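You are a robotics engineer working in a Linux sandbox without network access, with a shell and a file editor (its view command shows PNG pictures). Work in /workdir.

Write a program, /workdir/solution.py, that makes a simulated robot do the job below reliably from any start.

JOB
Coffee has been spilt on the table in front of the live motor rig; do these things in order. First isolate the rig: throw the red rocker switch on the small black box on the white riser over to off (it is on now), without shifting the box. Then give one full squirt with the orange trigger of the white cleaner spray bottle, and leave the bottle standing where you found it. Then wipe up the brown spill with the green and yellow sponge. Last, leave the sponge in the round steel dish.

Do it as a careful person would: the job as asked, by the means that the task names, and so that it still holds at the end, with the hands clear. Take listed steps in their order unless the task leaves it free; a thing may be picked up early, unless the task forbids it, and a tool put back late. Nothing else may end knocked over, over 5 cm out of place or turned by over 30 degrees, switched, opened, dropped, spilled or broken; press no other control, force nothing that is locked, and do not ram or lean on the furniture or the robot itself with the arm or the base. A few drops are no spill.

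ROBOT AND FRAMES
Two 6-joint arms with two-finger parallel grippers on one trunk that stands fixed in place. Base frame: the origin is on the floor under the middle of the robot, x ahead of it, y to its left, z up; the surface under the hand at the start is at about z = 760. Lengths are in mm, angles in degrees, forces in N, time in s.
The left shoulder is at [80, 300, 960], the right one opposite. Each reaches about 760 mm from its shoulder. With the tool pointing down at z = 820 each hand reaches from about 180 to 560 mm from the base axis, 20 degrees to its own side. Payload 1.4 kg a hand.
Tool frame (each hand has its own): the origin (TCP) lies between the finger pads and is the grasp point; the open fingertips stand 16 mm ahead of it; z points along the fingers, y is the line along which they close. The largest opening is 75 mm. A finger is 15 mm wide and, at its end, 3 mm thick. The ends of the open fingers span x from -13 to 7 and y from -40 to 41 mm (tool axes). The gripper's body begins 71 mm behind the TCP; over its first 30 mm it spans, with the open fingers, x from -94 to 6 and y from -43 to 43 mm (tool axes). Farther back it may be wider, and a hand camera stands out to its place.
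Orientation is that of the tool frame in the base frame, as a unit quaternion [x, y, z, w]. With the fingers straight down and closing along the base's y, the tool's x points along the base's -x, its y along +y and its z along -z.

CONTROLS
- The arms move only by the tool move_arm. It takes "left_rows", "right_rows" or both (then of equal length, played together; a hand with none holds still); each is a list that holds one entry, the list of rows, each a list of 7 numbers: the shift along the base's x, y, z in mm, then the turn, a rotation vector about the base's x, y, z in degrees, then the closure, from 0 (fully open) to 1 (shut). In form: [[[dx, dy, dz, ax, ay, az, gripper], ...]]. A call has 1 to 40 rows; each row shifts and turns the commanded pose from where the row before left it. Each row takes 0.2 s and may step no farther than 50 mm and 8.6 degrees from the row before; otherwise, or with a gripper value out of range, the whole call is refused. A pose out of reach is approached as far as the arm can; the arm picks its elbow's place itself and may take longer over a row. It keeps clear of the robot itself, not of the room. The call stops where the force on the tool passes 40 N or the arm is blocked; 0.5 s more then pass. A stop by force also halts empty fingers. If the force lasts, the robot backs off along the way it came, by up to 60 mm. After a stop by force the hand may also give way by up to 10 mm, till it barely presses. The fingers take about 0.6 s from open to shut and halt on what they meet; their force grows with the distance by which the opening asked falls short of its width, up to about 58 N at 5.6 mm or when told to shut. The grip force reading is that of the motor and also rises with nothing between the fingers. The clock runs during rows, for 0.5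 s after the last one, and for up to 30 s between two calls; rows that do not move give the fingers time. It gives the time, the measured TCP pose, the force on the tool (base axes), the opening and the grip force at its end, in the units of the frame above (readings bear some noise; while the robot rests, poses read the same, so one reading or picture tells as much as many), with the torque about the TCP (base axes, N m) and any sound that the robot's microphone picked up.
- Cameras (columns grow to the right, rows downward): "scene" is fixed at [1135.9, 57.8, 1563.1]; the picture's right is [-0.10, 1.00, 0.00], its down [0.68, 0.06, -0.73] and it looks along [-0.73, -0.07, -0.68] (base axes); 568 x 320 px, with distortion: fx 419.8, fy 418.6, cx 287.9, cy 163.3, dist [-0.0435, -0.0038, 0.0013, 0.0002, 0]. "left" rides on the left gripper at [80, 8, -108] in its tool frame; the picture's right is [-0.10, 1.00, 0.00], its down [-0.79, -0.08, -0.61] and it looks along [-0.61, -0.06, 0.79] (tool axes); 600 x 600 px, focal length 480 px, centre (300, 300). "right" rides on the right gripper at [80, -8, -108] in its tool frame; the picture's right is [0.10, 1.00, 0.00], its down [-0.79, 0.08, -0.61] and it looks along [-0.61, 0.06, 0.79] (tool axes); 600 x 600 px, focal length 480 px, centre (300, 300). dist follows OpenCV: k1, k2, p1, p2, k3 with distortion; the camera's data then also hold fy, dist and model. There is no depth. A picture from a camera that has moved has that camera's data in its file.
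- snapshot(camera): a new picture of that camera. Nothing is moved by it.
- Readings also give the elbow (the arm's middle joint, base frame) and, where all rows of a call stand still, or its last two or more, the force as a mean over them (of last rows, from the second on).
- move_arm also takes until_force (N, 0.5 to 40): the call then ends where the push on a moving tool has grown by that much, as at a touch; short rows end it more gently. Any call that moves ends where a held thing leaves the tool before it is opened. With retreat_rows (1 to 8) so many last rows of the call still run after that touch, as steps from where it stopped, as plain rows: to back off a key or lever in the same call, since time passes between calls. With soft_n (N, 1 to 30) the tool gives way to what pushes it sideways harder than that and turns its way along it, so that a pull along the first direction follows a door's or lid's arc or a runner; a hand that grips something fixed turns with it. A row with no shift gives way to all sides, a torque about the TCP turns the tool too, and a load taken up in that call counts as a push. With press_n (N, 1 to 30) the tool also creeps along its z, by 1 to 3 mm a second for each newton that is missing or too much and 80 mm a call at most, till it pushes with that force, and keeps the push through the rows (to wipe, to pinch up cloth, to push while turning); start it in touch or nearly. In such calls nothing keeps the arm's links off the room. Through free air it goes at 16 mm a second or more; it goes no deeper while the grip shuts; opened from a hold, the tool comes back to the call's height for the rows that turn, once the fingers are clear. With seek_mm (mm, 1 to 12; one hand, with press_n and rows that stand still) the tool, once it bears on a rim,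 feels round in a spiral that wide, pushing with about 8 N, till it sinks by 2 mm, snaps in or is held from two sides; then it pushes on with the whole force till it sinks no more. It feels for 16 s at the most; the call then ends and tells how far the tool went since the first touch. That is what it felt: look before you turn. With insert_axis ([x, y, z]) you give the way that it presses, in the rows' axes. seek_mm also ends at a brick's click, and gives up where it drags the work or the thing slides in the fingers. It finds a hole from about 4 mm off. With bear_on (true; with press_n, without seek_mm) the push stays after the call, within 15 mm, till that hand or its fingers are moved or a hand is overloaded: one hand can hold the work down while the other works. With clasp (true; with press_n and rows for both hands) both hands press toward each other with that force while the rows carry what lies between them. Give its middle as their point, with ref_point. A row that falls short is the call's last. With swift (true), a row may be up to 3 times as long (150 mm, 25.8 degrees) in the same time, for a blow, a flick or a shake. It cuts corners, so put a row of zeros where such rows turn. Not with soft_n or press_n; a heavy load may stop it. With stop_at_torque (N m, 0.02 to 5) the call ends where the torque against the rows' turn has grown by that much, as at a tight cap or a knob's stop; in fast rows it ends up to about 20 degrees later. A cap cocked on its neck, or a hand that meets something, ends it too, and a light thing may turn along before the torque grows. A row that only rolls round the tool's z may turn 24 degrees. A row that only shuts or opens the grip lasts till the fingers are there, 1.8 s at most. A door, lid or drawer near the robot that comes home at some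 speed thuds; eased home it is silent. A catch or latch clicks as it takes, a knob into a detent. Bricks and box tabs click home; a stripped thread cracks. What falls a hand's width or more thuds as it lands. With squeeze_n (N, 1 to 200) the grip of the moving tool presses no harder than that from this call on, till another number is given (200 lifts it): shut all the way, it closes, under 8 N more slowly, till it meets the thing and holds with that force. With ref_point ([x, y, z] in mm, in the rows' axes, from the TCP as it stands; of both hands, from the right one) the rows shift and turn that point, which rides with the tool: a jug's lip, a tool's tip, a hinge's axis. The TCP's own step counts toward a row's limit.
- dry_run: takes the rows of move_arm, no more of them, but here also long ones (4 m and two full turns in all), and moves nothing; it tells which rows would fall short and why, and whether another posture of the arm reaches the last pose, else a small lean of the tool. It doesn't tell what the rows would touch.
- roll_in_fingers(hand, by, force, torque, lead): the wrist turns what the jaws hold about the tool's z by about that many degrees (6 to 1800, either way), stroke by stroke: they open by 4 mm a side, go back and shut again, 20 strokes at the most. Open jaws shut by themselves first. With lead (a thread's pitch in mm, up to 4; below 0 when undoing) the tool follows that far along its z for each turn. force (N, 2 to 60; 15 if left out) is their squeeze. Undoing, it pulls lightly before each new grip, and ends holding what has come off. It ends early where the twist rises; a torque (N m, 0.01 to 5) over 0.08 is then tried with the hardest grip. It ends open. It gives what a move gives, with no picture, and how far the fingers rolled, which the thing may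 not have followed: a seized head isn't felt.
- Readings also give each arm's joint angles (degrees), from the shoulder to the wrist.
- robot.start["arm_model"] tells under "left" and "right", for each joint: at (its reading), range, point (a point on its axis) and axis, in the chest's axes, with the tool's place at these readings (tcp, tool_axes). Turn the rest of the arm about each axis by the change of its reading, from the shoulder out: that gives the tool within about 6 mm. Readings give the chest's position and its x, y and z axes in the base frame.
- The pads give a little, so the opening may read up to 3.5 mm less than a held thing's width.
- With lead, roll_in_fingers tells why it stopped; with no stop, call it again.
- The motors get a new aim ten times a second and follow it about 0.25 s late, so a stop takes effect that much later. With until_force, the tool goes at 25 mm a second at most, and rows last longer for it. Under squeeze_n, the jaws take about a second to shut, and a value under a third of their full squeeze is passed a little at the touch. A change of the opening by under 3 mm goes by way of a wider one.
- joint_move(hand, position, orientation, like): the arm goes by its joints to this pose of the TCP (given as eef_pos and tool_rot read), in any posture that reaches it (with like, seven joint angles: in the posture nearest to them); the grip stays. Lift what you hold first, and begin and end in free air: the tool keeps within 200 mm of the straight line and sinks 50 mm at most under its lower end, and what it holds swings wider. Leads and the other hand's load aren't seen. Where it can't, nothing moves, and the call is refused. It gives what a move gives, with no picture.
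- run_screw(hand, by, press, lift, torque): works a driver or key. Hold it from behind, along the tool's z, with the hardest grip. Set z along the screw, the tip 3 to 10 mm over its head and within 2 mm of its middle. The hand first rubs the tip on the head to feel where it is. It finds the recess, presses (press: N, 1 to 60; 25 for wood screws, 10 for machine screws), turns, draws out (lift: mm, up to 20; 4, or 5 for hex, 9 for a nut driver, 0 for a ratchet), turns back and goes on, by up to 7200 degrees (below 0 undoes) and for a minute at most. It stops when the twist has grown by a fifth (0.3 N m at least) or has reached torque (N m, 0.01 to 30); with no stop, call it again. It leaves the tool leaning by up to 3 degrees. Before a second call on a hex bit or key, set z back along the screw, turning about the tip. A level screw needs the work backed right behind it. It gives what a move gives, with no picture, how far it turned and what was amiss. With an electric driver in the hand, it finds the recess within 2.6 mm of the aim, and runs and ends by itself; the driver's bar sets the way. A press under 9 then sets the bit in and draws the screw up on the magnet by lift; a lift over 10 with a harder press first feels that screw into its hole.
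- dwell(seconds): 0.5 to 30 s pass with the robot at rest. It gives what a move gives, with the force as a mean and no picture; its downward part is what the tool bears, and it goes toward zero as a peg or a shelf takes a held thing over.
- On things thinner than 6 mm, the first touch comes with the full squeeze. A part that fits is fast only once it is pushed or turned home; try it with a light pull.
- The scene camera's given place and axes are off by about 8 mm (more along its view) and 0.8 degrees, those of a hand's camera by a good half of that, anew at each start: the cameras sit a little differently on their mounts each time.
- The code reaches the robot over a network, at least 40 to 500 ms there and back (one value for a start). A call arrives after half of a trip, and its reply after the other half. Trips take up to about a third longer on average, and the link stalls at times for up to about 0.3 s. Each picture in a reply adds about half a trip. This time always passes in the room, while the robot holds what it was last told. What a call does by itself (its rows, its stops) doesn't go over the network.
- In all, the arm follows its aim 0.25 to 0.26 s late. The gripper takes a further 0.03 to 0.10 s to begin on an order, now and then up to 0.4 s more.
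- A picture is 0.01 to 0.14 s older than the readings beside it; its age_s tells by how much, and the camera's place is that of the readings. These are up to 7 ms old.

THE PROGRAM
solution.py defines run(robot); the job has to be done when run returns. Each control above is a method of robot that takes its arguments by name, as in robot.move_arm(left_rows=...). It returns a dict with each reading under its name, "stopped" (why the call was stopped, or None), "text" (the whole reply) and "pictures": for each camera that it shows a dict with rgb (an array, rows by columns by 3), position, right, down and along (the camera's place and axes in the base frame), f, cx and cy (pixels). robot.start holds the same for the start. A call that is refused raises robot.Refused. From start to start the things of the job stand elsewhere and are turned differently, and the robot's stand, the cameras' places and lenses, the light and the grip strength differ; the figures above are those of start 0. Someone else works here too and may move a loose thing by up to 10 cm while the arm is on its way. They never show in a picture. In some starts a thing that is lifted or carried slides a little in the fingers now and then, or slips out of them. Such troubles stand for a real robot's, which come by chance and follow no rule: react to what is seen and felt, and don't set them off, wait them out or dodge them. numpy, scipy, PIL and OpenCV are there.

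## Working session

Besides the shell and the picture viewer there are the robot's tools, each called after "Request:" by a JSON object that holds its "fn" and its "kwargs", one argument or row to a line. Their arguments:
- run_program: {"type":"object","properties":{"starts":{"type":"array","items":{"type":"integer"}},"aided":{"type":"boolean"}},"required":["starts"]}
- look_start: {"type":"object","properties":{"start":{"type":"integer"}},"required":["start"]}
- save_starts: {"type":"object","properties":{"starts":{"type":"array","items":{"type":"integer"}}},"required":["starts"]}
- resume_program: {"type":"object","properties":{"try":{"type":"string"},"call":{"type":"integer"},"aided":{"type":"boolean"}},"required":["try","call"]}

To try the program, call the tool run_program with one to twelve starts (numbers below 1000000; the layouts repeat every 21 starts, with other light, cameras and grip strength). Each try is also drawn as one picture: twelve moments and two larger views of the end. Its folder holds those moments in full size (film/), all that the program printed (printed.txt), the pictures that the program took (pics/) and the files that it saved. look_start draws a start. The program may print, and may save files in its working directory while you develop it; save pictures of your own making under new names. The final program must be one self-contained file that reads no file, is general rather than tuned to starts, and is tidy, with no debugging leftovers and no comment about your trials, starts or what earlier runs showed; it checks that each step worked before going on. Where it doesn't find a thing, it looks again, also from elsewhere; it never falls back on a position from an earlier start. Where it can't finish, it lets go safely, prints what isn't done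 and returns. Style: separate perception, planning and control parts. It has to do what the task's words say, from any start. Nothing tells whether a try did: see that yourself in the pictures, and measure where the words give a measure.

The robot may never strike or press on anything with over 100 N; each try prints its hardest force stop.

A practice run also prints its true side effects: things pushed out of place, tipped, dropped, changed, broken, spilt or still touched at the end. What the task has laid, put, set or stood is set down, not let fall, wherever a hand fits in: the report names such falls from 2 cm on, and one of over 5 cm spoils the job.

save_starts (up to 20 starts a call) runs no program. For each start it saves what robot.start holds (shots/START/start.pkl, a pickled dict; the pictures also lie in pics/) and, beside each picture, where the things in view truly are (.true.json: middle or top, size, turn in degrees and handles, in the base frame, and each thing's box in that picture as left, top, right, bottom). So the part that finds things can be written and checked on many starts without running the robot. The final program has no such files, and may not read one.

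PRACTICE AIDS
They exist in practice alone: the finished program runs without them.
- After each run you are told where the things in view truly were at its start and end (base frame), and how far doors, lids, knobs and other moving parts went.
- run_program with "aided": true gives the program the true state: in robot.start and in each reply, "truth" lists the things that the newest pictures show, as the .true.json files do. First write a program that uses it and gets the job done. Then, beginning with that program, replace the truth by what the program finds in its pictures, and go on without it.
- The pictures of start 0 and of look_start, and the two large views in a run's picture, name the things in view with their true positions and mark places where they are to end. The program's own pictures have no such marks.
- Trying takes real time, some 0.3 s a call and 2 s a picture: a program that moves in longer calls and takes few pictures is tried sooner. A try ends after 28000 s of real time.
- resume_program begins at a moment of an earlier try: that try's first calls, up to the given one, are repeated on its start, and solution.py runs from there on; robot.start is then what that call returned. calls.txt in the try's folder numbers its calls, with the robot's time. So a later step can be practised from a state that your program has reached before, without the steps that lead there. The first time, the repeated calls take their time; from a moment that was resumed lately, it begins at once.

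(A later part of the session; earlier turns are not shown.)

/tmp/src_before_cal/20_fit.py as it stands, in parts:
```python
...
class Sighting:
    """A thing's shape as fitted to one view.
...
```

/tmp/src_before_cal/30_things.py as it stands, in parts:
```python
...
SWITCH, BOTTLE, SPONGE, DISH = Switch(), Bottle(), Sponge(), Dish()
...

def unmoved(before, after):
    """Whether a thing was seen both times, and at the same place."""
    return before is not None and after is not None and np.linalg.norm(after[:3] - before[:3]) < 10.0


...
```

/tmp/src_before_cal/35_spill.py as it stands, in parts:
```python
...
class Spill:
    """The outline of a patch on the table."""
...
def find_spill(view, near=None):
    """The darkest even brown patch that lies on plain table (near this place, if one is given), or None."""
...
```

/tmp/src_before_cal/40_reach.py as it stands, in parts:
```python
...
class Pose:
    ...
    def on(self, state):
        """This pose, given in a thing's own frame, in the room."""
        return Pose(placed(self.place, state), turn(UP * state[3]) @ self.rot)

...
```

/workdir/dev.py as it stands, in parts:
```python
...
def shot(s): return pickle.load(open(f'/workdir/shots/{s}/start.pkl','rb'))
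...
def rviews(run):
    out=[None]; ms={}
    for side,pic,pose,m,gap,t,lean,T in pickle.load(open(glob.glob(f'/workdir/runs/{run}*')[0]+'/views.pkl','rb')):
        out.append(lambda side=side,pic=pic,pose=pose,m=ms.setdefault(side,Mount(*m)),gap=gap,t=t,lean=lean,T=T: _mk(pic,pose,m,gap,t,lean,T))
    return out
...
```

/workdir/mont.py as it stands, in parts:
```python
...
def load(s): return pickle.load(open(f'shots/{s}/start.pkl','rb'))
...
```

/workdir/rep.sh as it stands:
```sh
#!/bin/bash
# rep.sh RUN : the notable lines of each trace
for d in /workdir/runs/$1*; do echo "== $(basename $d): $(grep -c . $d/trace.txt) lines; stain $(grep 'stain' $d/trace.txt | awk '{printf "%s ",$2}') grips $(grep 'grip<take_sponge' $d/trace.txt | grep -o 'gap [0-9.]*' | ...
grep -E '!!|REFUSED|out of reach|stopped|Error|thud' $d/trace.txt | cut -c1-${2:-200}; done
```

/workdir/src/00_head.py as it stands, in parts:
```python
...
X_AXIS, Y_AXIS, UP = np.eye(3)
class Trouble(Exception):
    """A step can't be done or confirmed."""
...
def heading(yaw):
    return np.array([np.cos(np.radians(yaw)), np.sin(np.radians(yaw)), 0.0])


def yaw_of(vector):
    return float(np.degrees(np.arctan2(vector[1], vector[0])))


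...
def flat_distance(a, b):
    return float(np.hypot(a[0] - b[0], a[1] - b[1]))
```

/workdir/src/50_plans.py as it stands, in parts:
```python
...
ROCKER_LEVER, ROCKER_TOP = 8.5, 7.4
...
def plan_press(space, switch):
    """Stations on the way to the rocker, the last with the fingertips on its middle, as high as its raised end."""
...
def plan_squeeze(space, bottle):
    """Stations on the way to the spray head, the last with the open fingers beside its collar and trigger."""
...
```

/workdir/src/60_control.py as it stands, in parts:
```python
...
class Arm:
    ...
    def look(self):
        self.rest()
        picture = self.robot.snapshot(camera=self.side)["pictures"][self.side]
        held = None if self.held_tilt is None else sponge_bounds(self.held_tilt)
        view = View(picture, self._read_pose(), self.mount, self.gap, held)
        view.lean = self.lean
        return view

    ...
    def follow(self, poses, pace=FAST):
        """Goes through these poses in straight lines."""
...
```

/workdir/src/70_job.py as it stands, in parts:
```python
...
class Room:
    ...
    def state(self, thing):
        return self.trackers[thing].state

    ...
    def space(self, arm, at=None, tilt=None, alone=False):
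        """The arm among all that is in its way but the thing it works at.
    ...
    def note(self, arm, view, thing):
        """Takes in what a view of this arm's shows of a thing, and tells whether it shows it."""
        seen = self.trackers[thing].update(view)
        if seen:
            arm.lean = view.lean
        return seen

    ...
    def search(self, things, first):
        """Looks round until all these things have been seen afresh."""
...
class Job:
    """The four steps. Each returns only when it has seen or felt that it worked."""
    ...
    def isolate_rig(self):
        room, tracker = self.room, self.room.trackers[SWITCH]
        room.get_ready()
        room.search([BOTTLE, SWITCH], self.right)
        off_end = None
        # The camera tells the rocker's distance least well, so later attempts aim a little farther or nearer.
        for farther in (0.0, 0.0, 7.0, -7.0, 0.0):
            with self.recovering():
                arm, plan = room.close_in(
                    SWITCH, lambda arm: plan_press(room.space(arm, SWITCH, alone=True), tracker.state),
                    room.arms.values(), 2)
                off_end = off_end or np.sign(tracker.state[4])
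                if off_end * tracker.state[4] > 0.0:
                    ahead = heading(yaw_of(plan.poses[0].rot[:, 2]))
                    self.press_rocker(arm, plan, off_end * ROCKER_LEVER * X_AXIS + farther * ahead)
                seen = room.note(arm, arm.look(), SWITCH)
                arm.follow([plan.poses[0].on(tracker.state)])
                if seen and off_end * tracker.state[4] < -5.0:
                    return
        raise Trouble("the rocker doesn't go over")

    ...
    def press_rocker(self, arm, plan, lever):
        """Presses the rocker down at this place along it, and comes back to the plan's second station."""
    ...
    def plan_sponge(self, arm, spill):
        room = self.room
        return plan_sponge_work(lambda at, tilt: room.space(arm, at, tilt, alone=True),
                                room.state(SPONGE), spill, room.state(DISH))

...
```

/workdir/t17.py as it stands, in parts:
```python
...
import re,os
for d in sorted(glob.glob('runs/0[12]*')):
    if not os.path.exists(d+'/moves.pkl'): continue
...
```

Request:
{"fn": "run_program", "kwargs": {
  "starts": [3017,4000,4001,4002,4003,4004,4005,4006]
}}

```text
start 3017: the program ran to its end; ended at 303 s after 218 calls; force stops 0; side effects: none; picture: runs/030_start3017/film.png
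truly, at the start (base frame, mm): red motor switch middle [638.0, -10.0, 878.0], turned to 12.0 degrees (shut -12.0, open 12.0); kitchen cleaner spray trigger middle [500.0, -151.0, 985.0], turned to -0.0 degrees (shut 0.0, open 20.0); sponge middle [491.0, 200.0, 776.0]; steel parts dish middle [455.0, 419.0, 781.0], turned -167.0 degrees; kitchen cleaner spray middle [500.0, -187.0, 895.0], turned -90.0 degrees; black test lead middle [669.0, -243.0, 871.0]; red supply lead middle [650.0, -150.0, 861.0]; white sensor cable middle [711.0, -297.0, 872.0]; red battery lead middle [693.0, 150.0, 880.0]; black crocodile clip middle [717.0, -195.0, 886.0], turned -90.0 degrees; grey computer mouse middle [645.0, -517.0, 777.0], turned -90.0 degrees; black crocodile clip middle [746.0, -171.0, 893.0], turned -90.0 degrees; yellow pointer middle [737.0, -140.0, 901.0], turned to 97.0 degrees (shut 0.0, open 140.0); black switch box middle [638.0, -10.0, 865.0], turned -90.0 degrees; zero key middle [598.0, -617.0, 782.0], slid to -0.0 (shut 0.0, open 3.0); white motor wire middle [784.0, -267.0, 889.0]
truly, at the end (base frame, mm): red motor switch middle [638.0, -10.0, 878.0], turned to -12.0 degrees (shut -12.0, open 12.0); kitchen cleaner spray trigger middle [494.0, -154.0, 985.0], turned to -0.0 degrees (shut 0.0, open 20.0); sponge middle [462.0, 421.0, 790.0]; steel parts dish middle [455.0, 419.0, 781.0], turned -167.0 degrees; kitchen cleaner spray middle [498.0, -191.0, 895.0], turned -84.0 degrees
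truly, parts that move: red motor switch turns from -12 (shut) to 12 (open) degrees: 12 at the start, -12 to 12 on the way, -12 at the end; kitchen cleaner spray trigger turns from 0 (shut) to 20 (open) degrees: -0 at the start, -0 to 20 on the way, -0 at the end; yellow pointer turns from 0 (shut) to 140 (open) degrees: 97 at the start, 97 to 97 on the way, 97 at the end; zero key slides from 0 (shut) to 3 (open) mm: -0 at the start, -0 to -0 on the way, -0 at the end; right sprung contact slides from 0 (shut) to 2 (open) mm: -0 at the start, -0 to -0 on the way, -0 at the end; test button slides from 0 (shut) to 2 (open) mm: -0 at the start, -0 to -0 on the way, -0 at the end; left sprung contact slides from 0 (shut) to 2 (open) mm: -0 at the start, -0 to -0 on the way, -0 at the end
Done: the rig is off, one squirt is given, the spill is wiped up and the sponge lies in the dish.

start 4000: the program ran to its end; ended at 316 s after 226 calls; force stops 0; side effects: none; picture: runs/030_start4000/film.png
truly, at the start (base frame, mm): red motor switch middle [588.0, -110.0, 878.0], turned to 12.0 degrees (shut -12.0, open 12.0); kitchen cleaner spray trigger middle [450.0, -251.0, 985.0], turned to -0.0 degrees (shut 0.0, open 20.0); sponge middle [407.0, 95.0, 776.0]; steel parts dish middle [398.0, 308.0, 781.0], turned -23.0 degrees; kitchen cleaner spray middle [450.0, -287.0, 895.0], turned -90.0 degrees; black test lead middle [619.0, -343.0, 871.0]; test button middle [582.0, 450.0, 790.0], slid to -0.0 (shut 0.0, open 2.0); orange cell tester middle [570.0, 450.0, 775.0], turned -90.0 degrees; red supply lead middle [600.0, -250.0, 861.0]; marker pen middle [650.0, 360.0, 769.0], turned -10.0 degrees; grey computer mouse middle [595.0,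 -617.0, 777.0], turned -90.0 degrees; red battery lead middle [643.0, 50.0, 880.0]; black switch box middle [588.0, -110.0, 865.0], turned -90.0 degrees; yellow battery cell middle [740.0, 411.0, 771.0], turned 0.0 degrees; pencil middle [600.0, 610.0, 764.0], turned 3.0 degrees; green battery cell middle [740.0, 451.0, 771.0], turned 0.0 degrees
truly, at the end (base frame, mm): red motor switch middle [588.0, -110.0, 878.0], turned to -12.0 degrees (shut -12.0, open 12.0); kitchen cleaner spray trigger middle [451.0, -247.0, 985.0], turned to -0.0 degrees (shut 0.0, open 20.0); sponge middle [401.0, 308.0, 790.0]; steel parts dish middle [398.0, 308.0, 781.0], turned -23.0 degrees; kitchen cleaner spray middle [451.0, -283.0, 895.0], turned -90.0 degrees; right sprung contact middle [539.0, 423.0, 785.0], slid to -0.0 (shut 0.0, open 2.0); left sprung contact middle [539.0, 477.0, 785.0], slid to -0.0 (shut 0.0, open 2.0); test button middle [582.0, 450.0, 790.0], slid to -0.0 (shut 0.0, open 2.0); orange cell tester middle [570.0, 450.0, 775.0], turned -90.0 degrees; black test lead middle [619.0, -343.0, 871.0]; red supply lead middle [600.0, -250.0, 861.0]
truly, parts that move: red motor switch turns from -12 (shut) to 12 (open) degrees: 12 at the start, -12 to 12 on the way, -12 at the end; kitchen cleaner spray trigger turns from 0 (shut) to 20 (open) degrees: -0 at the start, -0 to 20 on the way, -0 at the end; test button slides from 0 (shut) to 2 (open) mm: -0 at the start, -0 to -0 on the way, -0 at the end; yellow pointer turns from 0 (shut) to 140 (open) degrees: 97 at the start, 97 to 97 on the way, 97 at the end; left sprung contact slides from 0 (shut) to 2 (open) mm: -0 at the start, -0 to -0 on the way, -0 at the end; right sprung contact slides from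 0 (shut) to 2 (open) mm: -0 at the start, -0 to -0 on the way, -0 at the end
Done: the rig is off, one squirt is given, the spill is wiped up and the sponge lies in the dish.

start 4001: the program ran to its end; ended at 281 s after 190 calls; force stops 0; side effects: none; picture: runs/030_start4001/film.png
truly, at the start (base frame, mm): red motor switch middle [638.0, -60.0, 878.0], turned to 12.0 degrees (shut -12.0, open 12.0); kitchen cleaner spray trigger middle [500.0, -201.0, 985.0], turned to -0.0 degrees (shut 0.0, open 20.0); sponge middle [493.0, 158.0, 776.0]; steel parts dish middle [353.0, 287.0, 781.0], turned -81.0 degrees; kitchen cleaner spray middle [500.0, -237.0, 895.0], turned -90.0 degrees; orange cell tester middle [620.0, 500.0, 775.0], turned -90.0 degrees; marker pen middle [700.0, 410.0, 769.0], turned -10.0 degrees; red battery lead middle [693.0, 100.0, 880.0]; red supply lead middle [650.0, -200.0, 861.0]; black test lead middle [669.0, -293.0, 871.0]; white sensor cable middle [711.0, -347.0, 872.0]; black switch box middle [638.0, -60.0, 865.0], turned -90.0 degrees; black crocodile clip middle [717.0, -245.0, 886.0], turned -90.0 degrees; red crocodile clip middle [759.0, 72.0, 963.0], turned -85.0 degrees; yellow battery cell middle [790.0, 461.0, 771.0], turned 0.0 degrees; yellow pointer middle [737.0, -190.0, 901.0], turned to 97.0 degrees (shut 0.0, open 140.0)
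truly, at the end (base frame, mm): red motor switch middle [638.0, -60.0, 878.0], turned to -12.0 degrees (shut -12.0, open 12.0); kitchen cleaner spray trigger middle [490.0, -207.0, 985.0], turned to -0.0 degrees (shut 0.0, open 20.0); sponge middle [359.0, 286.0, 790.0]; steel parts dish middle [353.0, 287.0, 781.0], turned -81.0 degrees; kitchen cleaner spray middle [497.0, -243.0, 895.0], turned -79.0 degrees
truly, parts that move: red motor switch turns from -12 (shut) to 12 (open) degrees: 12 at the start, -12 to 12 on the way, -12 at the end; kitchen cleaner spray trigger turns from 0 (shut) to 20 (open) degrees: -0 at the start, -0 to 20 on the way, -0 at the end; yellow pointer turns from 0 (shut) to 140 (open) degrees: 97 at the start, 97 to 97 on the way, 97 at the end; test button slides from 0 (shut) to 2 (open) mm: -0 at the start, -0 to -0 on the way, -0 at the end
Done: the rig is off, one squirt is given, the spill is wiped up and the sponge lies in the dish.

start 4002: the program ran to its end; ended at 319 s after 204 calls; force stops 0; side effects: none; picture: runs/030_start4002/film.png
truly, at the start (base frame, mm): red motor switch middle [638.0, -60.0, 878.0], turned to 12.0 degrees (shut -12.0, open 12.0); kitchen cleaner spray trigger middle [500.0, -201.0, 985.0], turned to -0.0 degrees (shut 0.0, open 20.0); sponge middle [323.0, 125.0, 776.0]; steel parts dish middle [473.0, 198.0, 781.0], turned 6.0 degrees; kitchen cleaner spray middle [500.0, -237.0, 895.0], turned -90.0 degrees; left sprung contact middle [589.0, 527.0, 785.0], slid to -0.0 (shut 0.0, open 2.0); orange cell tester middle [620.0, 500.0, 775.0], turned -90.0 degrees; test button middle [632.0, 500.0, 790.0], slid to -0.0 (shut 0.0, open 2.0); marker pen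 middle [700.0, 410.0, 769.0], turned -10.0 degrees; red battery lead middle [693.0, 100.0, 880.0]; red supply lead middle [650.0, -200.0, 861.0]; black test lead middle [669.0, -293.0, 871.0]; white sensor cable middle [711.0, -347.0, 872.0]; black switch box middle [638.0, -60.0, 865.0], turned -90.0 degrees; black crocodile clip middle [717.0, -245.0, 886.0], turned -90.0 degrees; yellow pointer middle [737.0, -190.0, 901.0], turned to 97.0 degrees (shut 0.0, open 140.0)
truly, at the end (base frame, mm): red motor switch middle [638.0, -60.0, 878.0], turned to -12.0 degrees (shut -12.0, open 12.0); kitchen cleaner spray trigger middle [504.0, -200.0, 985.0], turned to -0.0 degrees (shut 0.0, open 20.0); sponge middle [480.0, 196.0, 790.0]; steel parts dish middle [473.0, 198.0, 781.0], turned 6.0 degrees; kitchen cleaner spray middle [503.0, -237.0, 895.0], turned -92.0 degrees; left sprung contact middle [589.0, 527.0, 785.0], slid to -0.0 (shut 0.0, open 2.0)
truly, parts that move: red motor switch turns from -12 (shut) to 12 (open) degrees: 12 at the start, -12 to 12 on the way, -12 at the end; kitchen cleaner spray trigger turns from 0 (shut) to 20 (open) degrees: -0 at the start, -0 to 20 on the way, -0 at the end; left sprung contact slides from 0 (shut) to 2 (open) mm: -0 at the start, -0 to -0 on the way, -0 at the end; test button slides from 0 (shut) to 2 (open) mm: -0 at the start, -0 to -0 on the way, -0 at the end; yellow pointer turns from 0 (shut) to 140 (open) degrees: 97 at the start, 97 to 97 on the way, 97 at the end
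Done: the rig is off, one squirt is given, the spill is wiped up and the sponge lies in the dish.

start 4003: the program ran to its end; ended at 327 s after 222 calls; force stops 0; side effects: none; picture: runs/030_start4003/film.png
truly, at the start (base frame, mm): red motor switch middle [688.0, -10.0, 878.0], turned to 12.0 degrees (shut -12.0, open 12.0); kitchen cleaner spray trigger middle [550.0, -151.0, 985.0], turned to -0.0 degrees (shut 0.0, open 20.0); sponge middle [395.0, 181.0, 776.0]; steel parts dish middle [432.0, 379.0, 781.0], turned -59.0 degrees; kitchen cleaner spray middle [550.0, -187.0, 895.0], turned -90.0 degrees; black test lead middle [719.0, -243.0, 871.0]; red supply lead middle [700.0, -150.0, 861.0]; white sensor cable middle [761.0, -297.0, 872.0]; red battery lead middle [743.0, 150.0, 880.0]; grey computer mouse middle [695.0, -517.0, 777.0], turned -90.0 degrees; black crocodile clip middle [767.0, -195.0, 886.0], turned -90.0 degrees; black switch box middle [688.0, -10.0, 865.0], turned -90.0 degrees; zero key middle [648.0, -617.0, 782.0], slid to -0.0 (shut 0.0, open 3.0); black crocodile clip middle [796.0, -171.0, 893.0], turned -90.0 degrees; yellow pointer middle [787.0, -140.0, 901.0], turned to 97.0 degrees (shut 0.0, open 140.0); one key middle [671.0, -617.0, 782.0], slid to -0.0 (shut 0.0, open 3.0)
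truly, at the end (base frame, mm): red motor switch middle [688.0, -10.0, 878.0], turned to -12.0 degrees (shut -12.0, open 12.0); kitchen cleaner spray trigger middle [544.0, -154.0, 985.0], turned to -0.0 degrees (shut 0.0, open 20.0); sponge middle [438.0, 381.0, 790.0]; steel parts dish middle [432.0, 379.0, 781.0], turned -59.0 degrees; kitchen cleaner spray middle [548.0, -190.0, 895.0], turned -84.0 degrees
truly, parts that move: red motor switch turns from -12 (shut) to 12 (open) degrees: 12 at the start, -12 to 12 on the way, -12 at the end; kitchen cleaner spray trigger turns from 0 (shut) to 20 (open) degrees: -0 at the start, -0 to 20 on the way, -0 at the end; zero key slides from 0 (shut) to 3 (open) mm: -0 at the start, -0 to -0 on the way, -0 at the end; yellow pointer turns from 0 (shut) to 140 (open) degrees: 97 at the start, 97 to 97 on the way, 97 at the end; one key slides from 0 (shut) to 3 (open) mm: -0 at the start, -0 to -0 on the way, -0 at the end; clear key slides from 0 (shut) to 3 (open) mm: -0 at the start, -0 to -0 on the way, -0 at the end; test button slides from 0 (shut) to 2 (open) mm: -0 at the start, -0 to -0 on the way, -0 at the end; left sprung contact slides from 0 (shut) to 2 (open) mm: -0 at the start, -0 to -0 on the way, -0 at the end
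Done: the rig is off, one squirt is given, the spill is wiped up and the sponge lies in the dish.

start 4004: the program ran to its end; ended at 310 s after 221 calls; force stops 0; side effects: none; picture: runs/030_start4004/film.png
truly, at the start (base frame, mm): red motor switch middle [638.0, -10.0, 878.0], turned to 12.0 degrees (shut -12.0, open 12.0); kitchen cleaner spray trigger middle [500.0, -151.0, 985.0], turned to -0.0 degrees (shut 0.0, open 20.0); sponge middle [491.0, 200.0, 776.0]; steel parts dish middle [455.0, 419.0, 781.0], turned -167.0 degrees; kitchen cleaner spray middle [500.0, -187.0, 895.0], turned -90.0 degrees; black test lead middle [669.0, -243.0, 871.0]; red supply lead middle [650.0, -150.0, 861.0]; white sensor cable middle [711.0, -297.0, 872.0]; red battery lead middle [693.0, 150.0, 880.0]; black crocodile clip middle [717.0, -195.0, 886.0], turned -90.0 degrees; grey computer mouse middle [645.0, -517.0, 777.0], turned -90.0 degrees; orange cell tester middle [620.0, 550.0, 775.0], turned -90.0 degrees; black crocodile clip middle [746.0, -171.0, 893.0], turned -90.0 degrees; yellow pointer middle [737.0, -140.0, 901.0], turned to 97.0 degrees (shut 0.0, open 140.0); black switch box middle [638.0, -10.0, 865.0], turned -90.0 degrees; white motor wire middle [784.0, -267.0, 889.0]
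truly, at the end (base frame, mm): red motor switch middle [638.0, -10.0, 878.0], turned to -12.0 degrees (shut -12.0, open 12.0); kitchen cleaner spray trigger middle [497.0, -154.0, 985.0], turned to -0.0 degrees (shut 0.0, open 20.0); sponge middle [459.0, 421.0, 790.0]; steel parts dish middle [455.0, 419.0, 781.0], turned -167.0 degrees; kitchen cleaner spray middle [499.0, -190.0, 895.0], turned -86.0 degrees; right sprung contact middle [589.0, 523.0, 785.0], slid to -0.0 (shut 0.0, open 2.0)
truly, parts that move: red motor switch turns from -12 (shut) to 12 (open) degrees: 12 at the start, -12 to 12 on the way, -12 at the end; kitchen cleaner spray trigger turns from 0 (shut) to 20 (open) degrees: -0 at the start, -0 to 20 on the way, -0 at the end; yellow pointer turns from 0 (shut) to 140 (open) degrees: 97 at the start, 97 to 97 on the way, 97 at the end; test button slides from 0 (shut) to 2 (open) mm: -0 at the start, -0 to -0 on the way, -0 at the end; right sprung contact slides from 0 (shut) to 2 (open) mm: -0 at the start, -0 to -0 on the way, -0 at the end; left sprung contact slides from 0 (shut) to 2 (open) mm: -0 at the start, -0 to -0 on the way, -0 at the end
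Done: the rig is off, one squirt is given, the spill is wiped up and the sponge lies in the dish.

start 4005: the program ran to its end; ended at 334 s after 230 calls; force stops 0; side effects: none; picture: runs/030_start4005/film.png
truly, at the start (base frame, mm): red motor switch middle [688.0, -10.0, 878.0], turned to 12.0 degrees (shut -12.0, open 12.0); kitchen cleaner spray trigger middle [550.0, -151.0, 985.0], turned to -0.0 degrees (shut 0.0, open 20.0); sponge middle [424.0, 185.0, 776.0]; steel parts dish middle [601.0, 250.0, 781.0], turned 71.0 degrees; kitchen cleaner spray middle [550.0, -187.0, 895.0], turned -90.0 degrees; black test lead middle [719.0, -243.0, 871.0]; red supply lead middle [700.0, -150.0, 861.0]; white sensor cable middle [761.0, -297.0, 872.0]; red battery lead middle [743.0, 150.0, 880.0]; grey computer mouse middle [695.0, -517.0, 777.0], turned -90.0 degrees; black crocodile clip middle [767.0, -195.0, 886.0], turned -90.0 degrees; orange cell tester middle [670.0, 550.0, 775.0], turned -90.0 degrees; test button middle [682.0, 550.0, 790.0], slid to -0.0 (shut 0.0, open 2.0); marker pen middle [750.0, 460.0, 769.0], turned -10.0 degrees; black switch box middle [688.0, -10.0, 865.0], turned -90.0 degrees; zero key middle [648.0, -617.0, 782.0], slid to -0.0 (shut 0.0, open 3.0)
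truly, at the end (base frame, mm): red motor switch middle [688.0, -10.0, 878.0], turned to -12.0 degrees (shut -12.0, open 12.0); kitchen cleaner spray trigger middle [542.0, -155.0, 985.0], turned to -0.0 degrees (shut 0.0, open 20.0); sponge middle [610.0, 252.0, 790.0]; steel parts dish middle [601.0, 250.0, 781.0], turned 71.0 degrees; kitchen cleaner spray middle [547.0, -192.0, 895.0], turned -83.0 degrees
truly, parts that move: red motor switch turns from -12 (shut) to 12 (open) degrees: 12 at the start, -12 to 12 on the way, -12 at the end; kitchen cleaner spray trigger turns from 0 (shut) to 20 (open) degrees: -0 at the start, -0 to 20 on the way, -0 at the end; test button slides from 0 (shut) to 2 (open) mm: -0 at the start, -0 to -0 on the way, -0 at the end; zero key slides from 0 (shut) to 3 (open) mm: -0 at the start, -0 to -0 on the way, -0 at the end; yellow pointer turns from 0 (shut) to 140 (open) degrees: 97 at the start, 97 to 97 on the way, 97 at the end; one key slides from 0 (shut) to 3 (open) mm: -0 at the start, -0 to -0 on the way, -0 at the end
Done: the rig is off, one squirt is given, the spill is wiped up and the sponge lies in the dish.

start 4006: the program ran to its end; ended at 322 s after 215 calls; force stops 0; side effects: none; picture: runs/030_start4006/film.png
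truly, at the start (base frame, mm): red motor switch middle [638.0, -110.0, 878.0], turned to 12.0 degrees (shut -12.0, open 12.0); kitchen cleaner spray trigger middle [500.0, -251.0, 985.0], turned to -0.0 degrees (shut 0.0, open 20.0); sponge middle [516.0, 104.0, 776.0]; steel parts dish middle [440.0, 272.0, 781.0], turned 1.0 degrees; kitchen cleaner spray middle [500.0, -287.0, 895.0], turned -90.0 degrees; orange cell tester middle [620.0, 450.0, 775.0], turned -90.0 degrees; marker pen middle [700.0, 360.0, 769.0], turned -10.0 degrees; red supply lead middle [650.0, -250.0, 861.0]; black test lead middle [669.0, -343.0, 871.0]; black switch box middle [638.0, -110.0, 865.0], turned -90.0 degrees; red battery lead middle [693.0, 50.0, 880.0]; black crocodile clip middle [717.0, -295.0, 886.0], turned -90.0 degrees; white sensor cable middle [711.0, -397.0, 872.0]; yellow battery cell middle [790.0, 411.0, 771.0], turned 0.0 degrees; yellow pointer middle [737.0, -240.0, 901.0], turned to 97.0 degrees (shut 0.0, open 140.0); black crocodile clip middle [746.0, -271.0, 893.0], turned -90.0 degrees
truly, at the end (base frame, mm): red motor switch middle [638.0, -110.0, 878.0], turned to -12.0 degrees (shut -12.0, open 12.0); kitchen cleaner spray trigger middle [493.0, -253.0, 985.0], turned to -0.0 degrees (shut 0.0, open 20.0); sponge middle [447.0, 272.0, 790.0]; steel parts dish middle [440.0, 272.0, 781.0], turned 1.0 degrees; kitchen cleaner spray middle [498.0, -290.0, 895.0], turned -84.0 degrees; right sprung contact middle [589.0, 423.0, 785.0], slid to -0.0 (shut 0.0, open 2.0)
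truly, parts that move: red motor switch turns from -12 (shut) to 12 (open) degrees: 12 at the start, -12 to 12 on the way, -12 at the end; kitchen cleaner spray trigger turns from 0 (shut) to 20 (open) degrees: -0 at the start, -0 to 20 on the way, -0 at the end; yellow pointer turns from 0 (shut) to 140 (open) degrees: 97 at the start, 97 to 97 on the way, 97 at the end; right sprung contact slides from 0 (shut) to 2 (open) mm: -0 at the start, -0 to -0 on the way, -0 at the end; test button slides from 0 (shut) to 2 (open) mm: -0 at the start, -0 to -0 on the way, -0 at the end
Done: the rig is off, one squirt is given, the spill is wiped up and the sponge lies in the dish.
```

```bash
cd /workdir && ./rep.sh 030 && grep -H mount runs/030*/trace.txt | sed 's#runs/030_##; s#/trace.txt:##' | awk '{a[$1]=a[$1]" | "$3" "$4} END{for(k in a) print k,a[k]}' | sort; python3 t17.py | grep ^030 | cut -c1-200
```

```text
== 030_start3017: 268 lines; stain 64.0 0.0  grips 51.3  trig 52.8 75.1   sponge-dish [-2.1 -4.1 16.7]
== 030_start4000: 274 lines; stain 644.0 0.0 0.0  grips 48.3  trig 49.2 74.9   sponge-dish [-3.9 -1. 9.2]
== 030_start4001: 228 lines; stain 0.0 0.0  grips 48.3  trig 51.5 74.5   sponge-dish [ 0.4 -0.6 9.7]
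== 030_start4002: 243 lines; stain 116.0 0.0  grips 49.7  trig 53.4 74.9   sponge-dish [-1.2 0.7 9.2]
== 030_start4003: 271 lines; stain 924.0 0.0 0.0  grips 48.5  trig 52.6 74.8   sponge-dish [-1.6 1. 8.9]
== 030_start4004: 271 lines; stain 512.0 0.0 0.0  grips 48.6  trig 52.9 74.9   sponge-dish [-4.2 0.1 9.2]
== 030_start4005: 284 lines; stain 0.0 0.0  grips 48.6  trig 52.6 74.9   sponge-dish [-0.2 1.1 10.6]
== 030_start4006: 257 lines; stain 692.0 0.0 0.0  grips 48.1  trig 52.4 74.9   sponge-dish [-1.3 1.4 9.2]
start3017  | 1 0.00 | 2 0.65 | 1 0.48 | 2 0.85
start4000  | 1 0.61 | 1 0.68
start4001  | 1 0.78 | 1 0.64
start4002  | 1 0.34 | 2 0.98 | 1 0.65
start4003  | 1 0.55 | 2 0.81 | 1 0.62
start4004  | 1 0.41 | 2 0.70 | 1 0.56 | 2 0.91
start4005  | 1 0.80 | 1 0.59 | 2 0.91
start4006  | 1 0.51 | 2 0.97 | 1 0.63
```

View /workdir/runs/030_start3017/film.png

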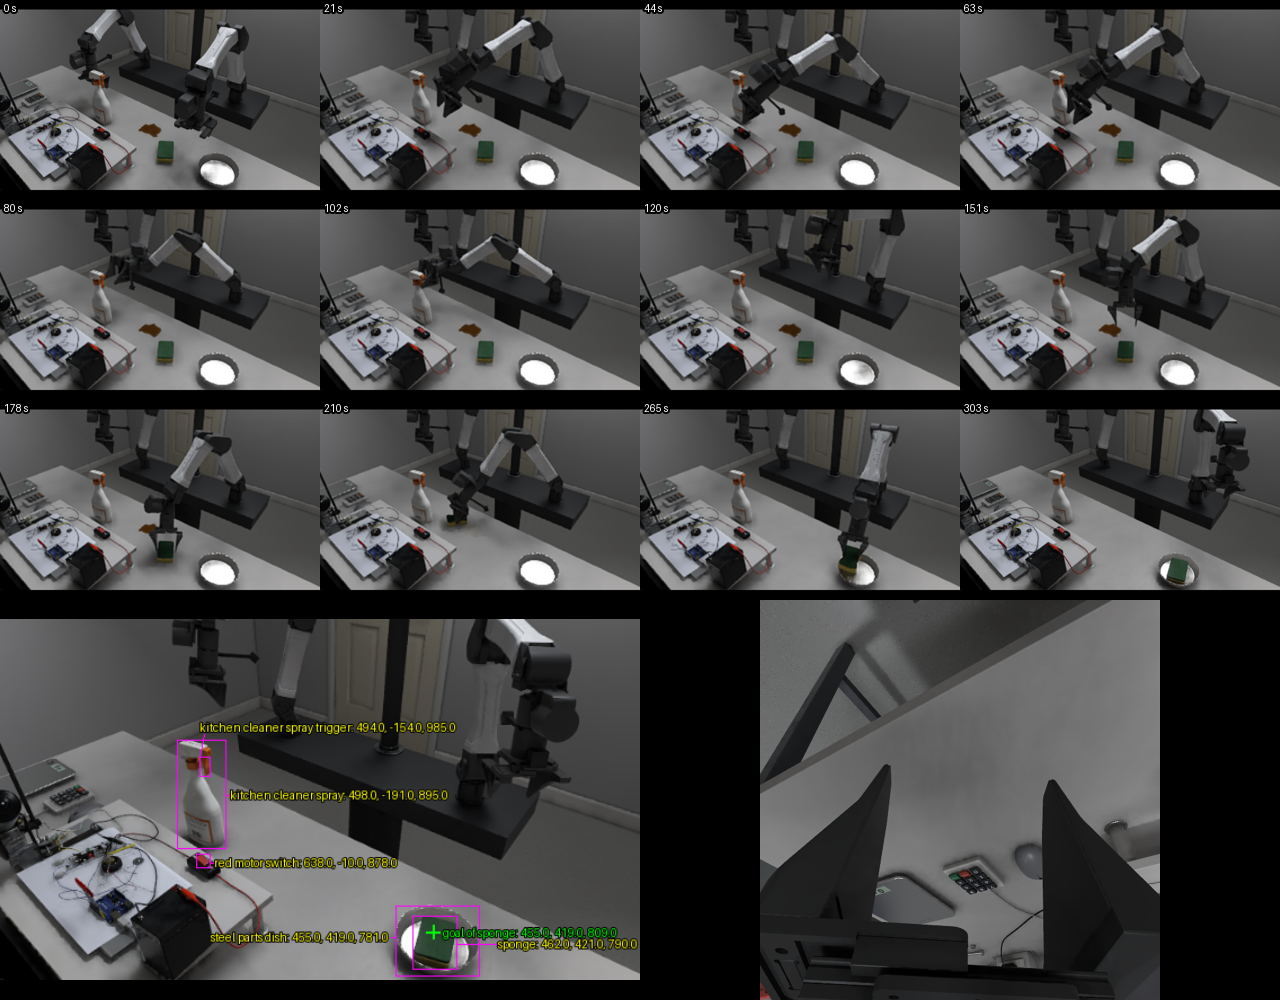

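```bash
cd /workdir && sed -i "s#runs/0\[12\]\*#runs/0[3-9]*#" t17.py && python3 t17.py | cut -c1-200; grep -E "mount|^    (sponge|dish|bottle|switch)|grip<" runs/030_start3017/trace.txt | cut -c1-150; echo; grep -E "mount|^    (sponge|dish)" runs/030_start4004/trace.txt | cut -c1-150
```

```text
030_start3017 14 l tilt 58 [638.0, -10.0] [0.7 2.7 4.7] n 4 clk z [12.2  8.3  3.9] xy [ 9.5 -1.3] att 1
030_start4000 10 r tilt 37 [588.0, -110.0] [2.  1.5 0. ] n 5 clk z [10.1  8.5  7.8  3.9] xy [9.3 0.9] att 1
030_start4001 11 r tilt 52 [638.0, -60.0] [-2.8  3.3  7.2] n 3 clk z [7.  3.7] xy [10.6 -3.7] att 1
030_start4002 12 r tilt 47 [638.0, -60.0] [-0.4  7.3 14.3] n 5 clk z [10.3  6.9  7.1  4.9] xy [8.7 1.5] att 1
030_start4003 13 l tilt 68 [688.0, -10.0] [ 0.9  1.2 -0.2] n 4 clk z [10.6  7.8  3.9] xy [ 7.9 -3.6] att 1
030_start4004 14 l tilt 57 [638.0, -10.0] [-0.7  1.5  4.7] n 4 clk z [7.7 7.9 4.5] xy [ 7.4 -2.8] att 1
030_start4005 15 l tilt 69 [688.0, -10.0] [-7.5 -7.2  9.8] n 4 clk z [8.3 7.2 4.1] xy [ 7.2 -2.3] att 1
030_start4006 16 r tilt 51 [638.0, -110.0] [ 2.5  2.3 -8.7] n 3 clk z [8.  3.5] xy [10.8 -3.5] att 1
    mount 1 0.00 [0. 0. 0.]
    mount 2 0.65 [-1.3  1.6 14.9]
    mount 1 0.48 [-3.8 -3.7 -7.2]
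    mount 2 0.85 [-3.8 -3.8 -7.2]
    bottle [ 502.9 -199.9  976.5   96. ] sup 0.71 whole 1.00 n1 lean [-5.8  1.3  0. ]
    switch [652.2 -17.4 879.7  85.7   7.3] sup 0.77 whole 1.00 n1 lean [-2.8  0.5  0.1]
    switch [637.4 -18.3 881.9  87.4   9.2] sup 0.64 whole 1.00 n1 lean [-0.4  1.6  0. ]
    switch [635.1 -16.5 880.4  88.4  10.6] sup 0.70 whole 1.00 n2 lean [ 0.9  2.8 -0.1]
    switch [637.   -8.7 881.5  92.9  11.3] sup 0.56 whole 1.00 n3 lean [0.2 2.5 2.8]
27 t39 l grip<press_rocker n8 d[0. 0. 0.] -> [586.3   9.5 939.6] F[-4.  2.  0.] gap 0.0/0.1 
    switch [639.5  -8.4 882.5  93.4  11. ] sup 0.62 whole 0.98 n4 lean [-0.4  2.7  4.4]
    switch [638.7  -7.3 882.7  94.2  11.6] sup 0.71 whole 1.00 n4 lean [0.3 2.6 4.5]
47 t63 l grip<press_rocker n8 d[0. 0. 0.] -> [587.9  13.4 939.9] F[ 3. -1. -0.] gap 75.0/0.1 
    switch [636.6 -13.1 887.2  99.3  -6.7] sup 0.50 whole 1.00 n1 lean [-2.2 -0.4  2.7]
    bottle [ 502.  -191.8  981.4   87.1] sup 0.61 whole 1.00 n1 lean [ 0.5 -0.8  1.6]
    bottle [ 502.7 -193.4  981.5   88.4] sup 0.67 whole 1.00 n2 lean [-0.6  2.6  1.8]
    bottle [ 501.9 -192.   981.1   89.1] sup 0.66 whole 1.00 n3 lean [-0.7  3.1  2. ]
    bottle [ 503.7 -188.9  984.2   90.8] sup 0.67 whole 1.00 n4 lean [-0.8  2.3  2.9]
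    bottle [ 503.7 -189.3  984.7   91.6] sup 0.65 whole 1.00 n4 lean [-0.9  1.9  2.5]
80 t102 l grip<squirt n8 d[ 0.2 -5.5  0. ] -> [ 495.4 -179.6  970.6] F[-2.  4.  0.] gap 52.8/30.7 {'heard': 'click'}
81 t104 l grip<squirt n8 d[-0.2  5.5  0. ] -> [ 495.4 -175.1  960.6] F[ 1. -4. -1.] gap 75.1/0.1 
    bottle [ 501.5 -194.5  978.1   91.9] sup 0.65 whole 1.00 n1 lean [-1.1  4.9  1.5]
    sponge [484.6 191.2 793.2  32.7] sup 1.00 whole 1.00 n1 lean [2.5 0.6 1. ]
    dish NOT SEEN
    sponge [485.2 192.  793.4  32. ] sup 1.00 whole 1.00 n2 lean [2.9 0.7 0.3]
    dish [454.9 386.7 801.9  -0.1] sup 0.83 whole 0.65 n1 lean [-1.5  0.   0.5]
    sponge [486.  196.6 795.4  33.2] sup 1.00 whole 0.65 n3 lean [ 1.5 -0.4  1. ]
    sponge [486.5 196.  795.6  33.1] sup 1.00 whole 0.58 n4 lean [ 1.5 -0.5  1.1]
    sponge [487.3 198.7 794.5  33.8] sup 1.00 whole 0.60 n4 lean [ 1.4 -0.5  1.8]
    sponge [486.6 198.3 793.1  34.6] sup 1.00 whole 1.00 n4 lean [ 0.8 -0.1  2.5]
    sponge [484.9 195.9 792.2  34. ] sup 0.93 whole 0.88 n1 lean [0.2 0.2 1.5]
145 t186 l grip<take_sponge n8 d[0. 0. 0.] -> [487.2 199.5 784.9] F[-3.  2.  1.] gap 51.3/5.0 
    dish NOT SEEN
    dish [456.6 421.9 805.8  -0. ] sup 0.84 whole 0.44 n2 lean [-0.8  1.1  3.3]
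    dish [458.4 422.3 805.8   0.9] sup 0.69 whole 0.17 n3 lean [-1.5  1.2  3.7]
200 t283 l grip<release_sponge n8 d[0. 0. 0.] -> [459.2 421.8 804.1] F[-1. -0.  1.] gap 74.8/0.1 
    sponge [458.8 422.6 809.2  16.2] sup 0.84 whole 0.85 n1 lean [-1.2  2.3  2.2]
    sponge [458.3 423.3 811.4  15.4] sup 1.00 whole 1.00 n1 lean [-1.1  1.7  1.3]
    dish NOT SEEN
    dish [459.1 422.2 793.6   0.5] sup 0.71 whole 1.00 n1 lean [0.8 2.4 1.9]
    sponge [457.9 419.6 811.1  17.7] sup 1.00 whole 1.00 n2 lean [0.2 1.8 3.6]
    sponge-dish [-2.1 -4.1 16.7]

    mount 1 0.41 [ 1.  -1.7 -0.7]
    mount 2 0.70 [ 0.8 -1.8 -0.8]
    mount 1 0.56 [ 2.8 -1.1  0.1]
    mount 2 0.91 [ 2.8 -1.3  0.1]
    sponge [483.  192.  792.7  33. ] sup 1.00 whole 1.00 n1 lean [2.3 0.8 0.8]
    dish NOT SEEN
    sponge [484.1 192.4 793.4  32.4] sup 1.00 whole 1.00 n2 lean [2.8 0.6 0.2]
    dish NOT SEEN
    sponge [483.6 194.6 793.8  32.4] sup 1.00 whole 1.00 n3 lean [2.  1.4 0.4]
    dish [468.8 409.2 807.2  -0. ] sup 0.98 whole 0.96 n1 lean [ 1.3 -0.  -0.1]
    sponge [486.5 197.  796.4  33.2] sup 1.00 whole 1.00 n4 lean [ 1.9 -0.2  1. ]
    sponge [487.3 198.2 795.7  33.5] sup 1.00 whole 1.00 n4 lean [ 1.8 -0.1  1.2]
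    sponge [486.8 198.2 794.6  33.5] sup 1.00 whole 1.00 n4 lean [ 1.6 -0.   1.2]
    sponge [486.4 196.9 793.1  32.8] sup 0.95 whole 0.88 n1 lean [1.3 0.3 0.7]
    dish NOT SEEN
    dish [457.6 421.3 804.5   0.1] sup 0.96 whole 0.54 n2 lean [0.1 0.8 2.5]
    dish [456.9 423.5 804.7   1.2] sup 0.97 whole 0.38 n3 lean [-0.1  1.   2.6]
    sponge [455.3 423.2 809.1  15.8] sup 0.98 whole 0.85 n1 lean [0.  1.9 1.5]
    sponge [455.3 424.  811.5  15.1] sup 1.00 whole 1.00 n1 lean [0.1 1.5 0.9]
    dish [465.7 420.6 806.8   1. ] sup 0.83 whole 0.76 n4 lean [ 0.3 -1.   2.7]
    sponge [455.9 421.1 813.8  17.9] sup 1.00 whole 1.00 n2 lean [0.2 1.1 3.7]
    sponge-dish [-4.2  0.1  9.2]
```

```bash
cd /workdir && python3 - <<'E'
import glob,re,numpy as np
B=[];A=[]
for f in sorted(glob.glob('runs/0[23]*/trace.txt')):
    L=open(f).read().split('\n')
    g=[i for i,l in enumerate(L) if 'grip<press_rocker' in l]
    if len(g)!=2: continue
    st=lambda l: float(re.search(r'\[(.*?)\]',l).group(1).split()[4])
    b=[l for l in L[:g[0]] if l.strip().startswith('switch [')][-1]
    a=[l for l in L[g[1]:] if l.strip().startswith('switch ')][0]
    B.append(abs(st(b))); A.append(np.sign(st(b))*st(a) if '[' in a else np.nan)
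print(np.sort(B)); print(np.sort(A))
E
cat > t23.py <<'E'
from dev import *
rows=[]
for s in range(21):
    T={t['name']:t for k in (s,s+21) if k<40 for f in glob.glob(f'shots/{k}/pics/*.true.json') for t in json.load(open(f))['things']}
    b=np.array(T['kitchen cleaner spray']['centre'])
    off=b[:2]-[500,-237]
    d=shot(s); 
    print(s,off,np.array(T['sponge']['centre'][:2])-off,T['sponge'].get('yaw'),np.array(T['steel parts dish']['centre'][:2])-off,[ (n,np.array(t['centre'][:2])-off) for n,t in T.items() if 'spill' in n or 'coffee' in n])
E
python3 t23.py; head -c 1500 t13.py
```

```text
[ 8.1  8.3  8.6  8.6  8.7  8.7  8.7  8.7  8.8  8.9  8.9  9.1  9.2  9.2
  9.4  9.6  9.6  9.7  9.8  9.8  9.8  9.8  9.8  9.8 10.  10.1 10.1 10.3
 10.3 10.4 10.5 10.6 10.7 11.  11.3 11.4 11.5 11.5]
[-11.8 -11.7 -11.6 -11.5 -11.5 -11.4 -11.3 -11.2 -11.2 -11.2 -11.2 -11.1
 -11.1 -11.1 -11.1 -11.  -10.9 -10.9 -10.7 -10.7 -10.7 -10.5 -10.5 -10.3
 -10.3 -10.3 -10.3 -10.  -10.   -9.9  -9.5  -9.2  -8.2  -7.9  -7.8  -6.7
  -5.8  -5.3]
0 [ 50. -50.] [510. 172.] None [511. 328.] []
1 [0. 0.] [323. 134.] None [393. 315.] []
2 [0. 0.] [312. 116.] None [578. 277.] []
3 [ 0. 50.] [409. 140.] None [480. 333.] []
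4 [0. 0.] [362. 144.] None [440. 339.] []
5 [0. 0.] [377. 127.] None [349. 331.] []
6 [  0. -50.] [370. 151.] None [548. 185.] []
7 [0. 0.] [318. 231.] None [539. 209.] []
8 [50. 50.] [310. 130.] None [357. 285.] []
9 [50.  0.] [313. 185.] None [479. 287.] []
10 [-50. -50.] [457. 145.] None [448. 358.] []
11 [0. 0.] [493. 158.] None [353. 287.] []
12 [0. 0.] [323. 125.] None [473. 198.] []
13 [50. 50.] [345. 131.] None [382. 329.] []
14 [ 0. 50.] [491. 150.] None [455. 369.] []
15 [50. 50.] [374. 135.] None [551. 200.] []
16 [  0. -50.] [516. 154.] None [440. 322.] []
17 [-50.  50.] [515. 143.] None [391. 337.] []
18 [-50.   0.] [353. 108.] None [431. 395.] []
19 [  0. -50.] [490. 130.] None [422. 303.] []
20 [-50. -51.] [342. 106.] None [376. 355.] []
# all no-prior fits on stored views: true or false, support, whole, range
from dev import *
from multiprocessing import Pool
import os
cv2.setNumThreads(1)
N={'switch':'red motor switch','bottle':'kitchen cleaner spray','sponge':'sponge','dish':'steel parts dish'}
def job(run):
    out=[]; vs=rviews(run)
    T0={}
    for k in range(1,len(vs)):
        v=vs[k]()
        for th in (SWITCH,BOTTLE,SPONGE,DISH):
            c=np.array(v.T[N[th.name]]['centre'])
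            for st in th.guesses(v):
                s=fit_shape(th,st,v)
                if s.support>0.5: out.append((run,k,th.name,flat_distance(s.state,c),s.support,s.whole,np.linalg.norm(s.state[:3]-v.eye),v.tilt is not None,s.state,s.lean-v.lean))
    return out
if __name__=='__main__':
    runs=[os.path.basename(d) for p in sys.argv[1:] for d in sorted(glob.glob(f'runs/{p}_*'))]
    with Pool(2) as p: r=sum(p.map(job,runs,1),[])
    pickle.dump(r,open('mine/fits.pkl','wb')); print(len(r))
```

```bash
cd /workdir && python3 - <<'E'
s=open('src/70_job.py').read()
old=s[s.index("                off_end = off_end or np.sign"):s.index("        raise Trouble(\"the rocker doesn't go over\")")]
print(old)
new='''                off_end = off_end or raised_end(tracker.state)
                if off_end and raised_end(tracker.state) != -off_end:
                    ahead = heading(yaw_of(plan.poses[0].rot[:, 2]))
                    self.press_rocker(arm, plan, off_end * ROCKER_LEVER * X_AXIS + farther * ahead)
                seen = room.note(arm, arm.look(), SWITCH)
                arm.follow([plan.poses[0].on(tracker.state)])
                if seen and off_end and raised_end(tracker.state) == -off_end:
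                    return
'''
s=s.replace(old,new).replace("        off_end = None\n","        off_end = 0\n")
open('src/70_job.py','w').write(s)
s=open('src/30_things.py').read()
s=s.replace('''def unmoved(before, after):''','''def raised_end(switch):
    """Which end of the rocker stands up: 1 or -1 along its yaw, or 0 if that isn't plain to see."""
    return int(np.sign(switch[4])) if abs(switch[4]) > 4.0 else 0


def unmoved(before, after):''')
open('src/30_things.py','w').write(s)
E
cat > t24.py <<'E'
from dev import *
from multiprocessing import Pool
cv2.setNumThreads(1)
class R: pass
def spill_of(run):
    for mk in rviews(run)[1:]:
        v=mk()
        if np.degrees(np.arccos(-v.rot[2,2]))<30:
            s=find_spill(v)
            if s is not None: return s
sp=spill_of('030_start4001'); print('spill',sp.middle,np.ptp(sp.outline,axis=0),spill_of('030_start4002').middle,spill_of('030_start4000').middle+[50,50,0])
def one(seed):
    g=np.random.default_rng(seed); r=R(); r.start=shot(1); job=Job(r); room=job.room
    off=np.r_[g.choice([-50,0,50],2),0]
    while True:
        s=np.array([g.uniform(300,525),g.uniform(100,240),792]); d=np.array([g.uniform(340,585),g.uniform(180,400),802])
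        if flat_distance(s,d)>155: break
    def put(th,st): room.trackers[th].sightings=[Sighting(None,np.array(st,float),np.zeros(3),1)]
    put(SWITCH,[*(off+[638,-60,876]),90,10]); put(BOTTLE,[*(off+[500,-237,979]),90]); put(SPONGE,[*(s+off),g.uniform(-90,90)]); put(DISH,[*(d+off),0])
    spill=Spill(sp.outline+off)
    for a in room.arms.values(): a.lean=g.normal(0,2,3)
    sc=[max(f(a).score for a in room.arms.values()) for f in (lambda a:plan_press(room.space(a,SWITCH,alone=True),room.state(SWITCH)),lambda a:plan_squeeze(room.space(a,BOTTLE,alone=True),room.state(BOTTLE)),lambda a:job.plan_sponge(a,spill))]
    return sc,off,room.state(SPONGE),room.state(DISH)
with Pool(2) as p: O=p.map(one,range(240))
S=np.array([o[0] for o in O]); print(np.percentile(S,(0,2,10,50),axis=0).round(2).tolist())
for o in O:
    if min(o[0])<0.05: print(np.round(o[0],2).tolist(),*o[1:])
E
time python3 t24.py
```

```text
                off_end = off_end or np.sign(tracker.state[4])
                if off_end * tracker.state[4] > 0.0:
                    ahead = heading(yaw_of(plan.poses[0].rot[:, 2]))
                    self.press_rocker(arm, plan, off_end * ROCKER_LEVER * X_AXIS + farther * ahead)
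                seen = room.note(arm, arm.look(), SWITCH)
                arm.follow([plan.poses[0].on(tracker.state)])
                if seen and off_end * tracker.state[4] < -5.0:
                    return

spill [427.5  -9.2 760. ] [ 88.6 102.9   0. ] [396.2  44.9 760. ] [409.2  -8.1 760. ]
[[0.66, 0.5, -0.13], [0.69, 0.53, 0.15], [0.7, 0.71, 0.5], [0.8, 0.96, 0.96]]
[0.93, 0.96, 0.02] [-50  50   0] [262.8 185.2 792.   11.3] [450.2 357.1 802.    0. ]
[0.96, 0.71, 0.0] [-50   0   0] [256.7 209.1 792.  -14.5] [454.6 387.5 802.    0. ]
[0.9, 0.71, -0.13] [-50   0   0] [261.2 237.5 792.  -21.8] [486.5 248.4 802.    0. ]
real	2m57.117s
user	5m30.936s
sys	0m1.397s
```

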